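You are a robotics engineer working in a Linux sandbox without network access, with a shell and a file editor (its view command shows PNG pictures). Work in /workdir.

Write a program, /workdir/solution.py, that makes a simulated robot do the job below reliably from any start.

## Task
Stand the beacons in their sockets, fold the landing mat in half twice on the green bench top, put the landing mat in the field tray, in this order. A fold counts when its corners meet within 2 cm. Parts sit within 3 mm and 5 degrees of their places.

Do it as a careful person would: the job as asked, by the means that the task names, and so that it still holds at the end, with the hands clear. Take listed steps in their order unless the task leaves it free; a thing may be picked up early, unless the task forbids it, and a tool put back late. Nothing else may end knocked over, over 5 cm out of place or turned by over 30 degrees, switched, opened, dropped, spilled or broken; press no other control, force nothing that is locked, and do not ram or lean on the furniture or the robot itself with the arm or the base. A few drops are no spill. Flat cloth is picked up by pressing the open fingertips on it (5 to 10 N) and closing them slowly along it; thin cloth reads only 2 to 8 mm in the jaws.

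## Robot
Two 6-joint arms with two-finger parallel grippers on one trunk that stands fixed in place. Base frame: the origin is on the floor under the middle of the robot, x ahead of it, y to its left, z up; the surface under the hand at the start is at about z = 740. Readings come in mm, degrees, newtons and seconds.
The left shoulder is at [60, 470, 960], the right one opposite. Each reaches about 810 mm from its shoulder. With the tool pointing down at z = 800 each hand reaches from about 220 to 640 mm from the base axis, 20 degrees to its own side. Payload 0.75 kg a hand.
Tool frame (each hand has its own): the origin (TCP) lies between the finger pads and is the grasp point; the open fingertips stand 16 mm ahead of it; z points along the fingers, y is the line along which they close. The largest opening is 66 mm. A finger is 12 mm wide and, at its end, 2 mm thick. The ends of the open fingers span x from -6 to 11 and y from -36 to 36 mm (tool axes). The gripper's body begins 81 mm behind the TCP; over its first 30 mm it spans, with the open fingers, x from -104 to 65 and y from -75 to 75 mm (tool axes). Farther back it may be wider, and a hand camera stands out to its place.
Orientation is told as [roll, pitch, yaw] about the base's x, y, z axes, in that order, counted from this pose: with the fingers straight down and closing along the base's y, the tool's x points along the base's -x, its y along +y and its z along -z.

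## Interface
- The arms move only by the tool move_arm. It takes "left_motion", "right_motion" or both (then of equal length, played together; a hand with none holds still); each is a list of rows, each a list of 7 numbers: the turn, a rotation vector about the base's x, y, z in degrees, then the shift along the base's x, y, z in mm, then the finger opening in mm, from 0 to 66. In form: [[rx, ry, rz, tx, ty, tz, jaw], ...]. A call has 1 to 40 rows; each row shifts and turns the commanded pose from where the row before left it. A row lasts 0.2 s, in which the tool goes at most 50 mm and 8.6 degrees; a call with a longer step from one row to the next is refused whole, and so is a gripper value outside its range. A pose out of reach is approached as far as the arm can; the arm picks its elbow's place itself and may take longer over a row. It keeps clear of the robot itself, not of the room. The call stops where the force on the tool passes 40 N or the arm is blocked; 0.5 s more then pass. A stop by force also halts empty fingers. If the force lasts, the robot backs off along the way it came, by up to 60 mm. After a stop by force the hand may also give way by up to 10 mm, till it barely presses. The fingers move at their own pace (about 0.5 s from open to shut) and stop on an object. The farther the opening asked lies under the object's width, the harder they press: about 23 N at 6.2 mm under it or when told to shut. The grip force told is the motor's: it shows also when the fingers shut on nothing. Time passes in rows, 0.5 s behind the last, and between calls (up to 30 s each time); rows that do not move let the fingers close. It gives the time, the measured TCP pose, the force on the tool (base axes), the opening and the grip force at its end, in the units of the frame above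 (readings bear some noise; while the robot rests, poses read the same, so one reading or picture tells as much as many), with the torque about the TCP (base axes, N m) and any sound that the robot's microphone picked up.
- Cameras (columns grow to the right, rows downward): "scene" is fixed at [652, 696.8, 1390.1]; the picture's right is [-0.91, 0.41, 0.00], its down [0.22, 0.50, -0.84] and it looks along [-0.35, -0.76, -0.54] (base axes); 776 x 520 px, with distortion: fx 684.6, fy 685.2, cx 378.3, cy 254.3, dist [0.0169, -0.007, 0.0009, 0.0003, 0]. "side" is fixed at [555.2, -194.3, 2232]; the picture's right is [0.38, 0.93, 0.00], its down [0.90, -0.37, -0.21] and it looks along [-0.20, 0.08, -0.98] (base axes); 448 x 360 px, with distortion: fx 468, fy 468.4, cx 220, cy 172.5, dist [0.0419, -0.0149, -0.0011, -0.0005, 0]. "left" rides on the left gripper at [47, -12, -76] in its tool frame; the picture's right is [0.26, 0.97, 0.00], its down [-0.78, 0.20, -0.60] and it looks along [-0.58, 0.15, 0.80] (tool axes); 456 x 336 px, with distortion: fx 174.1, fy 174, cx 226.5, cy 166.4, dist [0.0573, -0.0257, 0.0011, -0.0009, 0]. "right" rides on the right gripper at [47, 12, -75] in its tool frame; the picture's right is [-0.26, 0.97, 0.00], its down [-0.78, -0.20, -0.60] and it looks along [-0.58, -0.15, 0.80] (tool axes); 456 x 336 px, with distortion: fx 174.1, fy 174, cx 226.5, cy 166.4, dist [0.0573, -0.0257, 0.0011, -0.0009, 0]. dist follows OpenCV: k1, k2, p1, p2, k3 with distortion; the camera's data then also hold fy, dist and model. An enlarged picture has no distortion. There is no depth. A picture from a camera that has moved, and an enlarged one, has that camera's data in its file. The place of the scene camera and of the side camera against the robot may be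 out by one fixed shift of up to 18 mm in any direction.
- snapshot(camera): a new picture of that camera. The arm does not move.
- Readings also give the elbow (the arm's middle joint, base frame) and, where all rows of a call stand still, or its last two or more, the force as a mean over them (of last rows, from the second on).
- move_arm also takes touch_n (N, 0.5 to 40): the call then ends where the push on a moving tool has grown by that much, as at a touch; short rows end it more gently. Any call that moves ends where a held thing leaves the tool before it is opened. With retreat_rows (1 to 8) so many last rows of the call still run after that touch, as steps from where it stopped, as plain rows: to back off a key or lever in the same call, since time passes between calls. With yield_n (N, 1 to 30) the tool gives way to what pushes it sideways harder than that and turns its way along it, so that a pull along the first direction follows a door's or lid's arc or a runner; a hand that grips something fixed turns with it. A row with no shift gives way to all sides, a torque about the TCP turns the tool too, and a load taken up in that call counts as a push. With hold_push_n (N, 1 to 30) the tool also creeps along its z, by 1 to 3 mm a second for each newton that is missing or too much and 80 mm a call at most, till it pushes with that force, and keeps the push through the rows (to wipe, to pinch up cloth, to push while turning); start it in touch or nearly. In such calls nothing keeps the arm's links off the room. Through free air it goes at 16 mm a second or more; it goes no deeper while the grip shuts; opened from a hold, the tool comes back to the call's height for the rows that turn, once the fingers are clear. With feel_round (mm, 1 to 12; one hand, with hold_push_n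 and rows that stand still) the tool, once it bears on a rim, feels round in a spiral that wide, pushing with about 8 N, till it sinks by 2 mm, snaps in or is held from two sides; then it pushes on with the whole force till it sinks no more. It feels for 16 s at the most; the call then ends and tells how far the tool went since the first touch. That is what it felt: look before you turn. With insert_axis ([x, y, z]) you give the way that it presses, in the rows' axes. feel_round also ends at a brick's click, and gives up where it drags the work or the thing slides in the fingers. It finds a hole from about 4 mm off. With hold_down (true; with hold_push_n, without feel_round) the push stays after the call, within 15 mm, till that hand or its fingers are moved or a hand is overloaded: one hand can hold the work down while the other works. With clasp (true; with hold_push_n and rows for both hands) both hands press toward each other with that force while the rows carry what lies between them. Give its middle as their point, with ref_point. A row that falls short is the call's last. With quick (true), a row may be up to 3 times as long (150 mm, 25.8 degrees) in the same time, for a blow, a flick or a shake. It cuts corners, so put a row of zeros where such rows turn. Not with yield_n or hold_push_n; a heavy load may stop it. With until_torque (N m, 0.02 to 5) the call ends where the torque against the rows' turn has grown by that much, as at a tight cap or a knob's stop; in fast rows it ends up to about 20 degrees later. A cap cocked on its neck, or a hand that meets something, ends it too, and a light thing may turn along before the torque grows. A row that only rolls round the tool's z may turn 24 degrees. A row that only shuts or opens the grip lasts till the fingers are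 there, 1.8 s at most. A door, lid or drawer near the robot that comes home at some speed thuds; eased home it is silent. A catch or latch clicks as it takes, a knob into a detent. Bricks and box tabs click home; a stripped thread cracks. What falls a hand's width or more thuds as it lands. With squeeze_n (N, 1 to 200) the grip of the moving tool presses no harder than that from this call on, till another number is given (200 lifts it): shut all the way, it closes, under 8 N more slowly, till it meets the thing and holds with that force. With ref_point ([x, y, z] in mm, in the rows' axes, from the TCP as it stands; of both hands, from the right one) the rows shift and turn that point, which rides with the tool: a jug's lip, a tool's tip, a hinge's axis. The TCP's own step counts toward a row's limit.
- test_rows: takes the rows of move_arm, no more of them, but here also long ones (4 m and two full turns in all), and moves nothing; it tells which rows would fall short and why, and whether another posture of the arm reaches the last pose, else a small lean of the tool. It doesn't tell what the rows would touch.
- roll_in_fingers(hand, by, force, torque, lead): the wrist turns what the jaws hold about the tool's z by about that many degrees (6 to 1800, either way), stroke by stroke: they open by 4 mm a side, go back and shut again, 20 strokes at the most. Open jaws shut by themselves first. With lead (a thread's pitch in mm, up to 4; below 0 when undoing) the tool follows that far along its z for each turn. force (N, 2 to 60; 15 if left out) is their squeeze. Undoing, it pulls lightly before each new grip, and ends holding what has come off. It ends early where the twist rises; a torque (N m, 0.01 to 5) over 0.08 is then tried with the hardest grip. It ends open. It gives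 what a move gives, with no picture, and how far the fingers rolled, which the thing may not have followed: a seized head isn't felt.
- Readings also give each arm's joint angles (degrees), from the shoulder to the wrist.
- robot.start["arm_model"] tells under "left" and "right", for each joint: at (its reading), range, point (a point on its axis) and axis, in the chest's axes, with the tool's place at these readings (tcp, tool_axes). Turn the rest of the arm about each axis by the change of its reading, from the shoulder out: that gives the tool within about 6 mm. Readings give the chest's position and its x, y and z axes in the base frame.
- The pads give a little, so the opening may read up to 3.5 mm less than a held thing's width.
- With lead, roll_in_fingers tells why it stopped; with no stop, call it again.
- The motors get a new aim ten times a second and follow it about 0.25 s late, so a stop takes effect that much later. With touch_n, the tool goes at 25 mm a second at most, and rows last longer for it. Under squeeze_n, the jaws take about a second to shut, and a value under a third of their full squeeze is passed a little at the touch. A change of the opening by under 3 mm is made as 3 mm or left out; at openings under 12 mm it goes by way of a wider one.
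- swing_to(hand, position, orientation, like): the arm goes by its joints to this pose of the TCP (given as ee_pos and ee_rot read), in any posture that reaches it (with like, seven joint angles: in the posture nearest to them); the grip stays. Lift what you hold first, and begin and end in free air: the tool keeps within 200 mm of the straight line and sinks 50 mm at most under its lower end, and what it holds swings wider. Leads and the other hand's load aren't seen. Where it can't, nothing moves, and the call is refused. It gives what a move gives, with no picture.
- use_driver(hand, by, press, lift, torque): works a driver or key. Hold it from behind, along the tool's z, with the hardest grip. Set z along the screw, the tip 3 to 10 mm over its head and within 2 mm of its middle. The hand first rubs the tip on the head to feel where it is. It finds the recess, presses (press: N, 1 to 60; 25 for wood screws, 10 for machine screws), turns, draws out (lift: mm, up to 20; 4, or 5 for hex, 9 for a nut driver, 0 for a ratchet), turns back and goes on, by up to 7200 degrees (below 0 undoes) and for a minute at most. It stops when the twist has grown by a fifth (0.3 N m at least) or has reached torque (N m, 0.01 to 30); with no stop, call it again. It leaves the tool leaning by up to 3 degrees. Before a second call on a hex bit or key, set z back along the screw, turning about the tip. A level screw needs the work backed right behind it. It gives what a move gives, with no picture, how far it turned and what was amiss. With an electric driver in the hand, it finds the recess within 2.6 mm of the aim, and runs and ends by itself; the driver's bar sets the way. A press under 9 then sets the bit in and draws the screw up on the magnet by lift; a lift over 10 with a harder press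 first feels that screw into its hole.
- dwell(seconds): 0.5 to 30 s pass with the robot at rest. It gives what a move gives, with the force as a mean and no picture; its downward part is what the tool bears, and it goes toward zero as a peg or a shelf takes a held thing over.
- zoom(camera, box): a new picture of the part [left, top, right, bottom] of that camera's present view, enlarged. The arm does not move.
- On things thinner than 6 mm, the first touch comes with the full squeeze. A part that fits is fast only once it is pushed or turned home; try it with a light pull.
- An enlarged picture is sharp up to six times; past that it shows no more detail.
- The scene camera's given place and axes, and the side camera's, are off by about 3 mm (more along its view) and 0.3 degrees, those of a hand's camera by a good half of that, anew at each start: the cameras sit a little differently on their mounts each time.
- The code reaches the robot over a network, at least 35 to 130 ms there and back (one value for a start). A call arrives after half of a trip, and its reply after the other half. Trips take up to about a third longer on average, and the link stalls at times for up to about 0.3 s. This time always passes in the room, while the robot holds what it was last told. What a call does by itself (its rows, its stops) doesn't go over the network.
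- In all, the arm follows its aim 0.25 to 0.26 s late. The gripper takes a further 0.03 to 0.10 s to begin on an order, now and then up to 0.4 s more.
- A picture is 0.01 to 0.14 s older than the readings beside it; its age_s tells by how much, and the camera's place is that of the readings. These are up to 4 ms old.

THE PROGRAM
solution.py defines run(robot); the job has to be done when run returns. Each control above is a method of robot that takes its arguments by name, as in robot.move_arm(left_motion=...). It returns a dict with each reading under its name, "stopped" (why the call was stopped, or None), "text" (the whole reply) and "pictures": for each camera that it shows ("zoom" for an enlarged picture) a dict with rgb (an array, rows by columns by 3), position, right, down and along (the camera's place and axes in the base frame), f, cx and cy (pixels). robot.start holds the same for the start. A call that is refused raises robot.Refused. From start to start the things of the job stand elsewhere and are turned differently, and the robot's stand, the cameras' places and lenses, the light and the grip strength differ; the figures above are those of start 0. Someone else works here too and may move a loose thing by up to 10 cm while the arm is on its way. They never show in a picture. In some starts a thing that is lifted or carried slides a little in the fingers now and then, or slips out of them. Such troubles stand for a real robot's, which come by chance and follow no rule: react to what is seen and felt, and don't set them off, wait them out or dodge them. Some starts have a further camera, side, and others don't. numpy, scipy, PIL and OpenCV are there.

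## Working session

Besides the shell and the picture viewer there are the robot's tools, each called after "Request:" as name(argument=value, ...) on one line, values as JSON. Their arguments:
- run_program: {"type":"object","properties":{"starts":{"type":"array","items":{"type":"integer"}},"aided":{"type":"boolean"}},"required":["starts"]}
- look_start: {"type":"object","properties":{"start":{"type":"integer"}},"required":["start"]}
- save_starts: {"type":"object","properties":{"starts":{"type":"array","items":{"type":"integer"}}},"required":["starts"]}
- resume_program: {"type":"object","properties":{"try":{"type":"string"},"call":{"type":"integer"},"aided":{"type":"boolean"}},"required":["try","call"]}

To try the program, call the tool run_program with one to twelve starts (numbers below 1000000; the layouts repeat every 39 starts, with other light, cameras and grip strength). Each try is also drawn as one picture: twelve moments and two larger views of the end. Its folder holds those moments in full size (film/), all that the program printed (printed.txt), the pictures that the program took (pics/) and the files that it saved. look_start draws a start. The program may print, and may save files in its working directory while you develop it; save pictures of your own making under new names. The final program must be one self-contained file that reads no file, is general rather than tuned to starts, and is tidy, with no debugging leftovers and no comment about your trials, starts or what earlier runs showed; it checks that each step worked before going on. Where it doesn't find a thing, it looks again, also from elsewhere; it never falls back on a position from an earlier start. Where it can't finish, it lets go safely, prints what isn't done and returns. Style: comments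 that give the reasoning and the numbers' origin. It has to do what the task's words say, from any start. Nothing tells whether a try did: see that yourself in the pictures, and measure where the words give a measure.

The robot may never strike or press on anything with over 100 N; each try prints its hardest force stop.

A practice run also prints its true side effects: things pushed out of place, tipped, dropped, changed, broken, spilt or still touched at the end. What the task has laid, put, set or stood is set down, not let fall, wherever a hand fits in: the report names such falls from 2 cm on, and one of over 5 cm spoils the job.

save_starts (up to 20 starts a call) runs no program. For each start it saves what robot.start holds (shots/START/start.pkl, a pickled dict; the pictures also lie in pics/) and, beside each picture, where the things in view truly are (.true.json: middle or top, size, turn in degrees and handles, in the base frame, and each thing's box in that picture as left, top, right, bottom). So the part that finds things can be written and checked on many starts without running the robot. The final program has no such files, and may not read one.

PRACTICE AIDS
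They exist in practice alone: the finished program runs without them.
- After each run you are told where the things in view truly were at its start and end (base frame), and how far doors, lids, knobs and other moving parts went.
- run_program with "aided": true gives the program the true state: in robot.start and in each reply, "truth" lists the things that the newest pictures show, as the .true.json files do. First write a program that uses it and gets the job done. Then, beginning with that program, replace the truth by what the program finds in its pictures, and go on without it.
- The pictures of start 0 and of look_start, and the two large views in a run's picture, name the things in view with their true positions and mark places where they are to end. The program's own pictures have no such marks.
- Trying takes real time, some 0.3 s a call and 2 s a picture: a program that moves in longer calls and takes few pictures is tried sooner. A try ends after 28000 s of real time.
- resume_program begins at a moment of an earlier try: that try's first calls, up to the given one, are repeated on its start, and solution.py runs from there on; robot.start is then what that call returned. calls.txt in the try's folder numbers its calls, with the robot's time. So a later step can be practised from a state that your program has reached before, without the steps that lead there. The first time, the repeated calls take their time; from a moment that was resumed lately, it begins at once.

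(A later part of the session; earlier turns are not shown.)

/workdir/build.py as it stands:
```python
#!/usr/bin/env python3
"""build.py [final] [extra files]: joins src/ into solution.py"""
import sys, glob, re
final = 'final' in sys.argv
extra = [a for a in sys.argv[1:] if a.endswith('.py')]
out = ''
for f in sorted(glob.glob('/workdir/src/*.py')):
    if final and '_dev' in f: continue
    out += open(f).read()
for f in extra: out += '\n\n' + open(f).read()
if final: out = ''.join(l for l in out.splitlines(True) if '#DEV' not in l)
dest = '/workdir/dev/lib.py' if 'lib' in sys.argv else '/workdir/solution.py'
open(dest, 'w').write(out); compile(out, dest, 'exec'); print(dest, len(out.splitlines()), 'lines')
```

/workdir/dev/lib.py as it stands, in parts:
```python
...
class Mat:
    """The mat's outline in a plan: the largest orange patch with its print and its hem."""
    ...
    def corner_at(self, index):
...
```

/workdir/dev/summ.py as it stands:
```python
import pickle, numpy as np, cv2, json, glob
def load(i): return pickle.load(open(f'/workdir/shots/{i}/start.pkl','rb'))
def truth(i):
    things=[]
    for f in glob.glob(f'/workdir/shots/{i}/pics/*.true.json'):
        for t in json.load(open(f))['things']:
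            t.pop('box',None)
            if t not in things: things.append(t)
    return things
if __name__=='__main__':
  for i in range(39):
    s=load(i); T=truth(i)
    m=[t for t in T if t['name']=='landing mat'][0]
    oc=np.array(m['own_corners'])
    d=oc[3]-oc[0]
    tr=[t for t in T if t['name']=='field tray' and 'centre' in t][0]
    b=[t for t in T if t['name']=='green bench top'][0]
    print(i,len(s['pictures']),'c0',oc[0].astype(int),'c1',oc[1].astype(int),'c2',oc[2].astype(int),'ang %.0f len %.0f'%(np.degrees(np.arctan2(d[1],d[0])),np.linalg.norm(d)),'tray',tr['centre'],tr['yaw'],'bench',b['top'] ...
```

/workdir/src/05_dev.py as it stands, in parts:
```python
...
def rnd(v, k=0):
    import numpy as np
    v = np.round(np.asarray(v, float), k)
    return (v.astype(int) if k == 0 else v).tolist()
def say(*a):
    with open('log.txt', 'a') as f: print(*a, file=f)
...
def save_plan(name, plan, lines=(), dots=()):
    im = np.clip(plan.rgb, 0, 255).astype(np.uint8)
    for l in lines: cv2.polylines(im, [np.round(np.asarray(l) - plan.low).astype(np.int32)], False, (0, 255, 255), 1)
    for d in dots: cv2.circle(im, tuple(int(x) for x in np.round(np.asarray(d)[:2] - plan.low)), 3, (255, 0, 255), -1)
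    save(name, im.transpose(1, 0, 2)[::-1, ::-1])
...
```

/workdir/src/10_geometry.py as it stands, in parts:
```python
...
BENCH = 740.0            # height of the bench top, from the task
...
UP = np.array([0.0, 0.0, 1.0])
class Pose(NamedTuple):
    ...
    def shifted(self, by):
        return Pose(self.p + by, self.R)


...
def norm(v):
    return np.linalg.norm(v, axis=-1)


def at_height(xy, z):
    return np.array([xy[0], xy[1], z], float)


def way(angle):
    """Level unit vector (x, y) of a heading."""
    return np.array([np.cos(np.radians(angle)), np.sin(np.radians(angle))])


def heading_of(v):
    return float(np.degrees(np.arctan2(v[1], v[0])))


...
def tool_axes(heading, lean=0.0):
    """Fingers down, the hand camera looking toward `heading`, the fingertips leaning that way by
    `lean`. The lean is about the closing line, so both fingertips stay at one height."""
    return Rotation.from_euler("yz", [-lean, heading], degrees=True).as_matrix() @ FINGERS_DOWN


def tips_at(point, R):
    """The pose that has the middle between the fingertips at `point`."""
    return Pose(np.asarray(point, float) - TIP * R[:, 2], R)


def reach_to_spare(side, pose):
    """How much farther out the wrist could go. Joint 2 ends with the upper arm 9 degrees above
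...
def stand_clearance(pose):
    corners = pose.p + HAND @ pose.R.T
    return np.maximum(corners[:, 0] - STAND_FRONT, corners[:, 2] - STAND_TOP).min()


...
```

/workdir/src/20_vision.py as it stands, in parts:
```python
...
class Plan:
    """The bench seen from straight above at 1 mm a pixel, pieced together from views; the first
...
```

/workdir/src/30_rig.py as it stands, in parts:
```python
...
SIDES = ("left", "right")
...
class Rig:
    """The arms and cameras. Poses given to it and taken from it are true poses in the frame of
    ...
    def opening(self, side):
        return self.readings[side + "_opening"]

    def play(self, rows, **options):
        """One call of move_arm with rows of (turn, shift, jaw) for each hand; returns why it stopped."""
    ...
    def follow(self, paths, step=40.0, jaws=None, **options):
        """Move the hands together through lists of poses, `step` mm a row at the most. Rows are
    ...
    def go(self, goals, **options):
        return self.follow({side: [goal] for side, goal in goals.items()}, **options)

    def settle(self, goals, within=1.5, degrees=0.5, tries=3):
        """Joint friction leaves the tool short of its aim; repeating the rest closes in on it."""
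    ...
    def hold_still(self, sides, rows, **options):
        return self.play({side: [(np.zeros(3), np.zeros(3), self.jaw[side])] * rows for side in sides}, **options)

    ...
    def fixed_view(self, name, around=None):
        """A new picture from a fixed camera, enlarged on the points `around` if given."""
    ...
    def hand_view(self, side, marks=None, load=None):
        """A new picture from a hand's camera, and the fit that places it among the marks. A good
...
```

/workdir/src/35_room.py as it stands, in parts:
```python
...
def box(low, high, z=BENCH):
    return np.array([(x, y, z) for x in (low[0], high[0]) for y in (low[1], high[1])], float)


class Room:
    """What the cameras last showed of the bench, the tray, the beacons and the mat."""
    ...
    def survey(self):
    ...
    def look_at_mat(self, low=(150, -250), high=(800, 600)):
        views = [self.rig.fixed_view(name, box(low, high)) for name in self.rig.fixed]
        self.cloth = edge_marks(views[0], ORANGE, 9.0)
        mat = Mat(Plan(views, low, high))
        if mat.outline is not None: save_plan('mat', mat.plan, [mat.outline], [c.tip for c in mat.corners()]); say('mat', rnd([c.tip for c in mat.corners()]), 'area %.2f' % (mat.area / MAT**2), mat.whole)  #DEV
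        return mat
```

```bash
cd /workdir; cat > dev/c0.py <<'E'
Z3 = np.zeros(3)
def which(robot):
    import json
    t = robot.start['truth']; t = t['things'] if isinstance(t, dict) else t
    c = np.array([m for m in t if m['name'] == 'landing mat'][0]['own_corners'])[0, :2]
    return min(LAY, key=lambda k: norm(c - LAY[k]))
def corner_near(view, guess):
    mat = Mat(Plan([view], guess.tip - 110, guess.tip + 110))
    if mat.outline is None: return guess
    near = norm(mat.outline - guess.tip) < 60
    if not near.any(): return guess
    c = mat.corner_at(int(np.where(near, -mat.outline @ guess.inward, -1e9).argmax()))
    save_plan('corner', mat.plan, [mat.outline, [c.tip + 40 * c.port, c.tip, c.tip + 40 * c.starboard]], [guess.tip])
    say('  corner', rnd(c.tip), 'was', rnd(guess.tip), 'angle', rnd(np.degrees(np.arccos(c.port @ c.starboard))))
    return c
def grasp(side, c, kind, op, depth):
    k = 1 if side == 'left' else -1; hi = heading_of(c.inward)
    if kind == 'P1': point, h0 = c.tip + depth * c.inward, hi
    else:
        held, sid = way(hi - 45 * k), way(hi + 45 * k)
        point, h0 = c.tip + 15 * held + (op / 2 + depth) * sid, hi - 45 * k
    point = at_height(point, BENCH + 1)
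    def cost(lean):
        pose = tips_at(point, tool_axes(h0, lean))
        return abs(lean) + 1e3 * (reach_to_spare(side, pose) < 15) + 1e2 * (stand_clearance(pose) < 5)
    lean = min(range(-20, 41, 5), key=cost)
    return tips_at(point, tool_axes(h0, lean))
def pinch(rig, room, corners, kind, op, depth, push):
    sides = list(corners); goals = lambda: {s: grasp(s, corners[s], kind, op, depth) for s in sides}
    up = lambda h: {s: g.shifted(h * UP) for s, g in goals().items()}
    rig.go(up(85), step=48.0, jaws=dict.fromkeys(sides, op))
    for s in sides: corners[s] = corner_near(rig.hand_view(s, room.marks)[0], corners[s])
    rig.go(up(35)); rig.go(up(17))
    for s in sides: rig.hand_view(s, room.marks)
    rig.settle(up(12), within=2.5, degrees=0.4, tries=3)
    rig.hold_still(sides, 7, hold_push_n=push, insert_axis=[0, 0, -1], hold_down=True)
    for s in sides: rig.hand_view(s)
    rig.play({s: [(Z3, Z3, o) for o in list(np.linspace(op, 12, int(op / 9) + 1)[1:]) + [0]] for s in sides}, hold_push_n=push, insert_axis=[0, 0, -1])
    weak = [s for s in sides if rig.readings[s + '_finger_force'] < 12]
    if weak: rig.play({s: [(Z3, Z3, 3.5), (Z3, Z3, 0)] for s in weak})
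    rig.go({s: rig.pose(s).shifted(35 * UP) for s in sides}, step=12.0)
    for s in sides: rig.hand_view(s)
    say('PINCH', kind, op, depth, push, {s: rig.opening(s) for s in sides})
    return [s for s in sides if rig.opening(s) < 0.9]
def shots(rig, names=None):
    for n in names or rig.fixed: rig.fixed_view(n, np.vstack([box((170, -200), (620, 300)), box((250, -150), (400, 250), 1000)]))
E
python3 - <<'E'
import sys; sys.path.insert(0,'/workdir/dev')
from summ import *
L={i:[int(x) for x in [t for t in truth(i) if t['name']=='landing mat'][0]['own_corners'][0][:2]] for i in range(39)}
open('/workdir/dev/c0.py','a').write('LAY = %r\n'%L)
E
cat > dev/e7.py <<'E'
V = {5: ('P2', 48, 7, 7), 11: ('P2', 36, 7, 7), 14: ('P2', 48, 7, 11), 19: ('P2', 60, 7, 7), 20: ('P1', 48, 42, 7), 18: ('P1', 36, 34, 7), 34: ('P1', 60, 48, 11), 4: ('P2', 40, -5, 7)}
def run(robot):
    kind, op, depth, push = V[which(robot)]
    rig = Rig(robot); room = Room(rig); room.survey(); mat = room.look_at_mat()
    cs = sorted(mat.corners(), key=lambda c: c.tip[0])[:2]; cs.sort(key=lambda c: -c.tip[1])
    corners = dict(zip(SIDES, cs)); todo = SIDES
    for attempt in range(3):
        some = {s: corners[s] for s in todo}
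        todo = pinch(rig, room, some, kind, op, depth, push); corners.update(some)
        room.cloth = room.cloth[:0]
        if not todo: break
    print([l for l in open('log.txt') if 'PINCH' in l])
    if todo: return
    if kind == 'P1': half, L, h0 = 180 - (depth + op / 2) / 2**0.5 + 3, 360 - depth / 2**0.5, -45
    else: half, L, h0 = 164, 360 - op - depth, -90
    yc, xf = 50, 235
    def both(x, h, half=half, hd=h0, lean=0): return {s: tips_at([x, yc + k * half, BENCH + h], tool_axes(hd * k, lean)) for s, k in zip(SIDES, (1, -1))}
    def path(pts, **kw): rig.follow({s: [both(*p)[s] for p in pts] for s in SIDES}, **kw)
    rig.go({s: rig.pose(s).shifted([30, 0, 130]) for s in SIDES}, step=30)
    path([(280, L + 35, half - 15)], step=35)
    path([(260, L + 30)], step=15); rig.hold_still(SIDES, 6); say('HANG base'); shots(rig)
    for hd, lean in ((h0 - 35, 0), (h0 + 35, 0), (h0, 25)):
        path([(260, L + 30, half, hd, lean)]); rig.hold_still(SIDES, 4); say('HANG', hd, lean); shots(rig, ['side'])
    path([(xf, L + 25)])
    path([(xf + 40, L - 10), (xf + 210, L - 165), (xf + 270, 110)], step=25); say('LAID'); shots(rig)
    path([(xf + 335, 90, half, h0, 15)], step=25); say('DRAGGED'); shots(rig)
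E
cat dev/c0.py dev/e7.py > /tmp/x.py; ./build.py /tmp/x.py
```

```text
/workdir/solution.py 1007 lines
```

Request:
run_program(starts=[5,11,14,19,20,18,34,4], aided=true)

```text
start 5: the program ran to its end; ended at 68 s after 58 calls; force stops 0; side effects: landing mat is still touched; picture: runs/013_start5/film.png
truly, at the start (base frame, mm): landing beacon middle [367.0, -181.0, 769.0], turned -42.0 degrees; landing beacon middle [456.0, -305.0, 769.0], turned -67.0 degrees; landing beacon middle [582.0, -232.0, 769.0], turned 104.0 degrees; landing mat middle [465.0, 95.0, 746.0], its own corners [[283.0, 242.0, 740.0], [300.0, -95.0, 753.0], [592.0, 98.0, 741.0], [642.0, 254.0, 740.0]], 82% lying open; green bench top top [548.0, -170.0, 740.0], turned -90.0 degrees; field tray top [426.0, -495.0, 744.0], turned -90.0 degrees; field tray middle [399.0, -495.0, 754.0], turned -90.0 degrees
truly, at the end (base frame, mm): landing beacon middle [367.0, -181.0, 769.0], turned -42.0 degrees; landing beacon middle [456.0, -305.0, 769.0], turned -67.0 degrees; landing beacon middle [582.0, -232.0, 769.0], turned 104.0 degrees; landing mat middle [492.0, 44.0, 782.0], its own corners [[565.0, 231.0, 818.0], [556.0, -112.0, 817.0], [384.0, -131.0, 740.0], [342.0, 207.0, 740.0]], 57% lying open; green bench top top [548.0, -170.0, 740.0], turned -90.0 degrees; field tray top [426.0, -495.0, 744.0], turned -90.0 degrees; two-way radio middle [763.0, 350.0, 832.0], turned -94.0 degrees; field tray middle [399.0, -495.0, 754.0], turned -90.0 degrees
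["PINCH P2 48 7 7 {'left': 1.6, 'right': 0.0}\n", "PINCH P2 48 7 7 {'right': 1.8}\n"]

start 11: the program ran to its end; ended at 70 s after 71 calls; force stops 0; side effects: landing mat is still touched; picture: runs/013_start11/film.png
truly, at the start (base frame, mm): landing beacon middle [335.0, -239.0, 769.0], turned 69.0 degrees; landing beacon middle [434.0, -226.0, 769.0], turned 67.0 degrees; landing beacon middle [502.0, -154.0, 769.0], turned 67.0 degrees; landing mat middle [448.0, 129.0, 746.0], its own corners [[281.0, 293.0, 740.0], [266.0, -44.0, 751.0], [574.0, 120.0, 741.0], [640.0, 271.0, 740.0]], 82% lying open; green bench top top [548.0, -120.0, 740.0], turned -90.0 degrees; field tray top [426.0, -445.0, 744.0], turned -90.0 degrees; field tray middle [399.0, -445.0, 754.0], turned -90.0 degrees
truly, at the end (base frame, mm): landing beacon middle [335.0, -239.0, 769.0], turned 69.0 degrees; landing beacon middle [434.0, -226.0, 769.0], turned 67.0 degrees; landing beacon middle [502.0, -154.0, 769.0], turned 67.0 degrees; landing mat middle [502.0, 59.0, 790.0], its own corners [[566.0, 212.0, 811.0], [561.0, -123.0, 809.0], [416.0, -69.0, 755.0], [378.0, 229.0, 740.0]], 50% lying open; green bench top top [548.0, -120.0, 740.0], turned -90.0 degrees; field tray top [426.0, -445.0, 744.0], turned -90.0 degrees; field tray middle [399.0, -445.0, 754.0], turned -90.0 degrees
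["PINCH P2 36 7 7 {'left': 0.0, 'right': 0.0}\n", "PINCH P2 36 7 7 {'left': 0.0, 'right': 1.7}\n", "PINCH P2 36 7 7 {'left': 1.7}\n"]

start 14: the program ran to its end; ended at 48 s after 44 calls; force stops 0; side effects: landing mat is still touched; picture: runs/013_start14/film.png
truly, at the start (base frame, mm): landing beacon middle [407.0, -307.0, 769.0], turned -122.0 degrees; landing beacon middle [339.0, -234.0, 769.0], turned -28.0 degrees; landing beacon middle [316.0, -157.0, 769.0], turned 126.0 degrees; landing mat middle [469.0, 65.0, 746.0], its own corners [[307.0, 235.0, 740.0], [281.0, -102.0, 751.0], [596.0, 51.0, 741.0], [665.0, 204.0, 740.0]], 82% lying open; green bench top top [548.0, -170.0, 740.0], turned -90.0 degrees; field tray top [426.0, -495.0, 744.0], turned -90.0 degrees; field tray middle [399.0, -495.0, 754.0], turned -90.0 degrees
truly, at the end (base frame, mm): landing beacon middle [407.0, -307.0, 769.0], turned -122.0 degrees; landing beacon middle [339.0, -234.0, 769.0], turned -28.0 degrees; landing beacon middle [316.0, -157.0, 769.0], turned 126.0 degrees; landing mat middle [467.0, 52.0, 775.0], its own corners [[559.0, 215.0, 810.0], [562.0, -115.0, 805.0], [382.0, -81.0, 771.0], [307.0, 225.0, 742.0]], 68% lying open; green bench top top [548.0, -170.0, 740.0], turned -90.0 degrees; field tray top [426.0, -495.0, 744.0], turned -90.0 degrees; two-way radio middle [763.0, 350.0, 832.0], turned -94.0 degrees; field tray middle [399.0, -495.0, 754.0], turned -90.0 degrees
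["PINCH P2 48 7 11 {'left': 1.6, 'right': 1.6}\n"]

start 19: the program ran to its end; ended at 69 s after 58 calls; force stops 0; side effects: landing mat is still touched; picture: runs/013_start19/film.png
truly, at the start (base frame, mm): landing beacon middle [316.0, -177.0, 769.0], turned -125.0 degrees; landing beacon middle [485.0, -252.0, 769.0], turned 173.0 degrees; landing beacon middle [488.0, -166.0, 769.0], turned -165.0 degrees; landing mat middle [478.0, 93.0, 746.0], its own corners [[282.0, 221.0, 740.0], [333.0, -113.0, 753.0], [604.0, 109.0, 741.0], [638.0, 269.0, 740.0]], 81% lying open; green bench top top [548.0, -120.0, 740.0], turned -90.0 degrees; field tray top [426.0, -445.0, 744.0], turned -90.0 degrees; field tray middle [399.0, -445.0, 754.0], turned -90.0 degrees
truly, at the end (base frame, mm): landing beacon middle [316.0, -177.0, 769.0], turned -125.0 degrees; landing beacon middle [485.0, -252.0, 769.0], turned 173.0 degrees; landing beacon middle [488.0, -166.0, 769.0], turned -165.0 degrees; landing mat middle [507.0, 58.0, 785.0], its own corners [[568.0, 209.0, 813.0], [578.0, -124.0, 827.0], [404.0, -80.0, 760.0], [383.0, 244.0, 740.0]], 53% lying open; green bench top top [548.0, -120.0, 740.0], turned -90.0 degrees; field tray top [426.0, -445.0, 744.0], turned -90.0 degrees; two-way radio middle [763.0, 400.0, 832.0], turned -94.0 degrees; field tray middle [399.0, -445.0, 754.0], turned -90.0 degrees
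["PINCH P2 60 7 7 {'left': 0.0, 'right': 1.8}\n", "PINCH P2 60 7 7 {'left': 1.8}\n"]

start 20: the program ran to its end; ended at 63 s after 57 calls; force stops 0; side effects: landing mat is still touched; picture: runs/013_start20/film.png
truly, at the start (base frame, mm): landing beacon middle [581.0, -246.0, 769.0], turned 111.0 degrees; landing beacon middle [480.0, -294.0, 769.0], turned 92.0 degrees; landing beacon middle [421.0, -218.0, 769.0], turned 106.0 degrees; landing mat middle [477.0, 102.0, 746.0], its own corners [[311.0, 267.0, 740.0], [294.0, -69.0, 752.0], [604.0, 93.0, 741.0], [670.0, 243.0, 740.0]], 82% lying open; green bench top top [548.0, -170.0, 740.0], turned -90.0 degrees; field tray top [426.0, -495.0, 744.0], turned -90.0 degrees; field tray middle [399.0, -495.0, 754.0], turned -90.0 degrees
truly, at the end (base frame, mm): landing beacon middle [581.0, -246.0, 769.0], turned 111.0 degrees; landing beacon middle [480.0, -294.0, 769.0], turned 92.0 degrees; landing beacon middle [421.0, -218.0, 769.0], turned 106.0 degrees; landing mat middle [489.0, 47.0, 778.0], its own corners [[543.0, 196.0, 810.0], [531.0, -95.0, 799.0], [401.0, -21.0, 740.0], [326.0, 194.0, 740.0]], 56% lying open; green bench top top [548.0, -170.0, 740.0], turned -90.0 degrees; field tray top [426.0, -495.0, 744.0], turned -90.0 degrees; two-way radio middle [763.0, 350.0, 832.0], turned -94.0 degrees
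["PINCH P1 48 42 7 {'left': 1.5, 'right': 0.0}\n", "PINCH P1 48 42 7 {'right': 1.9}\n"]

start 18: the program ran to its end; ended at 80 s after 74 calls; force stops 0; side effects: landing mat is still touched; picture: runs/013_start18/film.png
truly, at the start (base frame, mm): landing beacon middle [400.0, -185.0, 769.0], turned 49.0 degrees; landing beacon middle [471.0, -207.0, 769.0], turned -140.0 degrees; landing beacon middle [638.0, -199.0, 769.0], turned 74.0 degrees; landing mat middle [429.0, 180.0, 746.0], its own corners [[315.0, 384.0, 740.0], [204.0, 67.0, 753.0], [548.0, 135.0, 741.0], [653.0, 262.0, 740.0]], 81% lying open; green bench top top [548.0, -120.0, 740.0], turned -90.0 degrees; field tray top [426.0, -445.0, 744.0], turned -90.0 degrees; field tray middle [399.0, -445.0, 754.0], turned -90.0 degrees
truly, at the end (base frame, mm): landing beacon middle [400.0, -185.0, 769.0], turned 49.0 degrees; landing beacon middle [471.0, -207.0, 769.0], turned -140.0 degrees; landing beacon middle [638.0, -199.0, 769.0], turned 74.0 degrees; landing mat middle [496.0, 52.0, 772.0], its own corners [[550.0, 212.0, 825.0], [560.0, -99.0, 780.0], [415.0, -44.0, 740.0], [381.0, 210.0, 740.0]], 57% lying open; green bench top top [548.0, -120.0, 740.0], turned -90.0 degrees; field tray top [426.0, -445.0, 744.0], turned -90.0 degrees; two-way radio middle [763.0, 400.0, 832.0], turned -94.0 degrees; field tray middle [399.0, -445.0, 754.0], turned -90.0 degrees
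["PINCH P1 36 34 7 {'left': 1.8, 'right': 0.0}\n", "PINCH P1 36 34 7 {'right': 0.0}\n", "PINCH P1 36 34 7 {'right': 1.8}\n"]

start 34: the program ran to its end; ended at 49 s after 45 calls; force stops 0; side effects: landing mat is still touched; picture: runs/013_start34/film.png
truly, at the start (base frame, mm): landing beacon middle [498.0, -162.0, 769.0], turned 39.0 degrees; landing beacon middle [572.0, -155.0, 769.0], turned -106.0 degrees; landing beacon middle [483.0, -245.0, 769.0], turned -4.0 degrees; landing mat middle [470.0, 142.0, 746.0], its own corners [[344.0, 340.0, 740.0], [253.0, 15.0, 753.0], [592.0, 105.0, 741.0], [689.0, 237.0, 740.0]], 82% lying open; green bench top top [548.0, -120.0, 740.0], turned -90.0 degrees; field tray top [426.0, -445.0, 744.0], turned -90.0 degrees; field tray middle [399.0, -445.0, 754.0], turned -90.0 degrees
truly, at the end (base frame, mm): landing beacon middle [498.0, -162.0, 769.0], turned 39.0 degrees; landing beacon middle [572.0, -155.0, 769.0], turned -106.0 degrees; landing beacon middle [483.0, -245.0, 769.0], turned -4.0 degrees; landing mat middle [478.0, 53.0, 770.0], its own corners [[547.0, 193.0, 842.0], [538.0, -99.0, 794.0], [368.0, -90.0, 740.0], [340.0, 240.0, 740.0]], 67% lying open; green bench top top [548.0, -120.0, 740.0], turned -90.0 degrees; field tray top [426.0, -445.0, 744.0], turned -90.0 degrees; two-way radio middle [763.0, 400.0, 832.0], turned -94.0 degrees; field tray middle [399.0, -445.0, 754.0], turned -90.0 degrees
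["PINCH P1 60 48 11 {'left': 1.8, 'right': 1.8}\n"]

start 4: the program ran to its end; ended at 49 s after 46 calls; force stops 0; side effects: landing mat is still touched; picture: runs/013_start4/film.png
truly, at the start (base frame, mm): landing beacon middle [278.0, -213.0, 769.0], turned -107.0 degrees; landing beacon middle [379.0, -223.0, 769.0], turned 135.0 degrees; landing beacon middle [469.0, -201.0, 769.0], turned -175.0 degrees; landing mat middle [437.0, 97.0, 746.0], its own corners [[242.0, 228.0, 740.0], [289.0, -107.0, 751.0], [562.0, 111.0, 741.0], [599.0, 272.0, 740.0]], 82% lying open; green bench top top [548.0, -170.0, 740.0], turned -90.0 degrees; field tray top [426.0, -495.0, 744.0], turned -90.0 degrees; field tray middle [399.0, -495.0, 754.0], turned -90.0 degrees
truly, at the end (base frame, mm): landing beacon middle [278.0, -213.0, 769.0], turned -107.0 degrees; landing beacon middle [379.0, -223.0, 769.0], turned 135.0 degrees; landing beacon middle [469.0, -201.0, 769.0], turned -175.0 degrees; landing mat middle [433.0, 60.0, 769.0], its own corners [[572.0, 233.0, 825.0], [567.0, -116.0, 834.0], [258.0, -114.0, 740.0], [267.0, 235.0, 740.0]], 86% lying open; green bench top top [548.0, -170.0, 740.0], turned -90.0 degrees; field tray top [426.0, -495.0, 744.0], turned -90.0 degrees; two-way radio middle [763.0, 350.0, 832.0], turned -94.0 degrees; field tray middle [399.0, -495.0, 754.0], turned -90.0 degrees
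["PINCH P2 40 -5 7 {'left': 1.4, 'right': 1.4}\n"]
```

```bash
cd /workdir; for d in runs/013_*; do echo $d; grep -A1 -E "HANG|LAID|DRAGGED" $d/log.txt | grep -v '^--' | paste - - | cut -c1-150; done
```

```text
runs/013_start11
HANG base	  TRUE mat [[255, 212, 1073], [254, -129, 1080], [296, -105, 840], [248, 220, 851]] top 1102.0 open 0.08
HANG -125 0	  TRUE mat [[263, 206, 1073], [261, -129, 1084], [290, -105, 846], [240, 224, 857]] top 1107.0 open 0.08
HANG -55 0	  TRUE mat [[240, 212, 1076], [252, -123, 1075], [291, -92, 847], [249, 223, 861]] top 1098.0 open 0.09
HANG -90 25	  TRUE mat [[245, 209, 1073], [256, -123, 1058], [287, -87, 834], [265, 238, 868]] top 1095.0 open 0.09
LAID	  TRUE mat [[498, 215, 828], [493, -125, 833], [388, -64, 740], [319, 207, 757]] top 854.0 open 0.45
DRAGGED	  TRUE mat [[566, 212, 811], [561, -123, 809], [415, -69, 754], [377, 229, 740]] top 838.0 open 0.5
runs/013_start14
HANG base	  TRUE mat [[258, 220, 1062], [256, -117, 1062], [305, -107, 775], [249, 228, 781]] top 1084.0 open 0.1
HANG -125 0	  TRUE mat [[264, 222, 1059], [263, -122, 1062], [303, -94, 777], [241, 225, 781]] top 1082.0 open 0.09
HANG -55 0	  TRUE mat [[258, 215, 1053], [253, -110, 1051], [314, -100, 777], [266, 227, 781]] top 1076.0 open 0.08
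HANG -90 25	  TRUE mat [[265, 211, 1048], [258, -111, 1040], [305, -90, 768], [261, 237, 784]] top 1076.0 open 0.09
LAID	  TRUE mat [[495, 222, 829], [498, -117, 825], [326, -90, 755], [251, 226, 742]] top 847.0 open 0.65
DRAGGED	  TRUE mat [[563, 215, 808], [562, -115, 805], [381, -82, 771], [306, 224, 742]] top 834.0 open 0.68
runs/013_start18
HANG base	  TRUE mat [[244, 208, 1107], [245, -103, 1114], [296, 20, 855], [315, 188, 795]] top 1124.0 open 0.15
HANG -80 0	  TRUE mat [[251, 221, 1108], [253, -114, 1099], [282, 32, 852], [315, 199, 803]] top 1113.0 open 0.13
HANG -10 0	  TRUE mat [[237, 198, 1113], [247, -87, 1101], [374, -55, 858], [314, 209, 816]] top 1119.0 open 0.11
HANG -45 25	  TRUE mat [[242, 216, 1100], [259, -89, 1069], [383, -46, 845], [362, 213, 831]] top 1118.0 open 0.14
LAID	  TRUE mat [[478, 205, 850], [494, -99, 830], [412, -44, 740], [364, 189, 740]] top 852.0 open 0.46
DRAGGED	  TRUE mat [[549, 212, 825], [560, -99, 780], [415, -44, 740], [380, 209, 740]] top 835.0 open 0.57
runs/013_start19
HANG base	  TRUE mat [[250, 208, 1053], [262, -125, 1068], [299, -89, 811], [260, 225, 829]] top 1079.0 open 0.1
HANG -125 0	  TRUE mat [[262, 206, 1044], [262, -123, 1063], [300, -79, 806], [249, 231, 827]] top 1073.0 open 0.1
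HANG -55 0	  TRUE mat [[236, 205, 1062], [256, -126, 1069], [298, -88, 815], [263, 223, 830]] top 1076.0 open 0.1
HANG -90 25	  TRUE mat [[259, 201, 1044], [266, -124, 1053], [300, -73, 794], [290, 256, 850]] top 1077.0 open 0.1
LAID	  TRUE mat [[495, 210, 829], [504, -124, 844], [348, -63, 740], [318, 243, 740]] top 853.0 open 0.5
DRAGGED	  TRUE mat [[567, 209, 813], [578, -124, 827], [404, -81, 758], [379, 243, 740]] top 840.0 open 0.54
runs/013_start20
HANG base	  TRUE mat [[224, 184, 1099], [221, -104, 1080], [319, -93, 819], [276, 218, 804]] top 1108.0 open 0.11
HANG -80 0	  TRUE mat [[230, 203, 1091], [238, -109, 1066], [310, -95, 823], [274, 206, 802]] top 1108.0 open 0.11
HANG -10 0	  TRUE mat [[214, 182, 1092], [224, -83, 1072], [344, -70, 850], [258, 172, 818]] top 1112.0 open 0.09
HANG -45 25	  TRUE mat [[232, 194, 1070], [235, -92, 1059], [342, -51, 844], [276, 198, 815]] top 1104.0 open 0.1
LAID	  TRUE mat [[469, 200, 831], [460, -101, 825], [384, -37, 740], [274, 185, 756]] top 856.0 open 0.52
DRAGGED	  TRUE mat [[543, 196, 810], [540, -93, 791], [401, -21, 740], [325, 194, 740]] top 837.0 open 0.56
runs/013_start34
HANG base	  TRUE mat [[232, 193, 1103], [247, -90, 1120], [371, -58, 826], [261, 195, 806]] top 1120.0 open 0.14
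HANG -80 0	  TRUE mat [[257, 208, 1111], [242, -113, 1095], [353, -51, 820], [244, 199, 815]] top 1111.0 open 0.13
HANG -10 0	  TRUE mat [[227, 187, 1113], [241, -78, 1115], [337, -100, 816], [254, 215, 821]] top 1115.0 open 0.12
HANG -45 25	  TRUE mat [[236, 197, 1107], [238, -93, 1074], [340, -88, 805], [242, 212, 823]] top 1107.0 open 0.12
LAID	  TRUE mat [[480, 191, 867], [477, -99, 843], [368, -87, 743], [281, 218, 745]] top 867.0 open 0.59
DRAGGED	  TRUE mat [[547, 194, 842], [538, -99, 794], [368, -90, 740], [339, 239, 740]] top 842.0 open 0.67
runs/013_start4
HANG base	  TRUE mat [[257, 226, 1090], [260, -111, 1102], [292, -108, 756], [244, 233, 760]] top 1104.0 open 0.1
HANG -125 0	  TRUE mat [[264, 226, 1094], [266, -111, 1106], [294, -102, 761], [235, 235, 766]] top 1107.0 open 0.08
HANG -55 0	  TRUE mat [[245, 231, 1101], [250, -115, 1124], [295, -113, 783], [255, 218, 775]] top 1124.0 open 0.07
HANG -90 25	  TRUE mat [[260, 225, 1086], [260, -116, 1090], [284, -92, 755], [263, 248, 778]] top 1105.0 open 0.1
LAID	  TRUE mat [[500, 228, 849], [500, -114, 863], [216, -121, 741], [214, 226, 740]] top 863.0 open 0.82
DRAGGED	  TRUE mat [[571, 233, 825], [565, -117, 828], [256, -114, 740], [266, 234, 740]] top 837.0 open 0.85
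runs/013_start5
HANG base	  TRUE mat [[256, 230, 1076], [252, -117, 1068], [318, -106, 824], [257, 206, 805]] top 1091.0 open 0.07
HANG -125 0	  TRUE mat [[265, 226, 1072], [261, -115, 1059], [327, -72, 821], [238, 205, 802]] top 1086.0 open 0.08
HANG -55 0	  TRUE mat [[238, 229, 1074], [244, -117, 1078], [306, -111, 839], [235, 183, 816]] top 1097.0 open 0.09
HANG -90 25	  TRUE mat [[257, 229, 1057], [257, -111, 1047], [309, -95, 816], [266, 204, 814]] top 1084.0 open 0.09
LAID	  TRUE mat [[498, 230, 842], [486, -117, 836], [350, -101, 740], [274, 203, 740]] top 857.0 open 0.53
DRAGGED	  TRUE mat [[565, 231, 818], [556, -113, 817], [384, -129, 740], [336, 206, 740]] top 839.0 open 0.58
```

```bash
cd /workdir && ls && wc -l src/*.py dev/*.py && ls runs | tail -30
```

```text
build.py
dev
pics
runs
shots
solution.py
src
start0
view
    45 src/05_dev.py
   136 src/10_geometry.py
   238 src/20_vision.py
   142 src/22_kit.py
    64 src/25_mat.py
   151 src/30_rig.py
    48 src/35_room.py
   108 src/40_beacons.py
    66 dev/base0.py
    47 dev/c0.py
    12 dev/cam.py
    29 dev/camerr.py
     3 dev/col.py
    12 dev/e1.py
    23 dev/e2.py
    20 dev/e3.py
    15 dev/e4.py
    58 dev/e5.py
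    14 dev/e6.py
    26 dev/e7.py
    22 dev/kin.py
   732 dev/lib.py
    14 dev/m.py
    27 dev/mont.py
     3 dev/pio.py
    36 dev/study.py
    18 dev/summ.py
    11 dev/t_b.py
    20 dev/t_kit.py
    13 dev/t_mat.py
   110 dev/vis0.py
  2263 total
004_start0
005_start0
006_start0
007_start0
008_start0
008_start6
009_start0
010_start0
010_start1
010_start12
010_start6
011_start0
011_start1
011_start12
011_start6
012_start0
013_start11
013_start14
013_start18
013_start19
013_start20
013_start34
013_start4
013_start5
```

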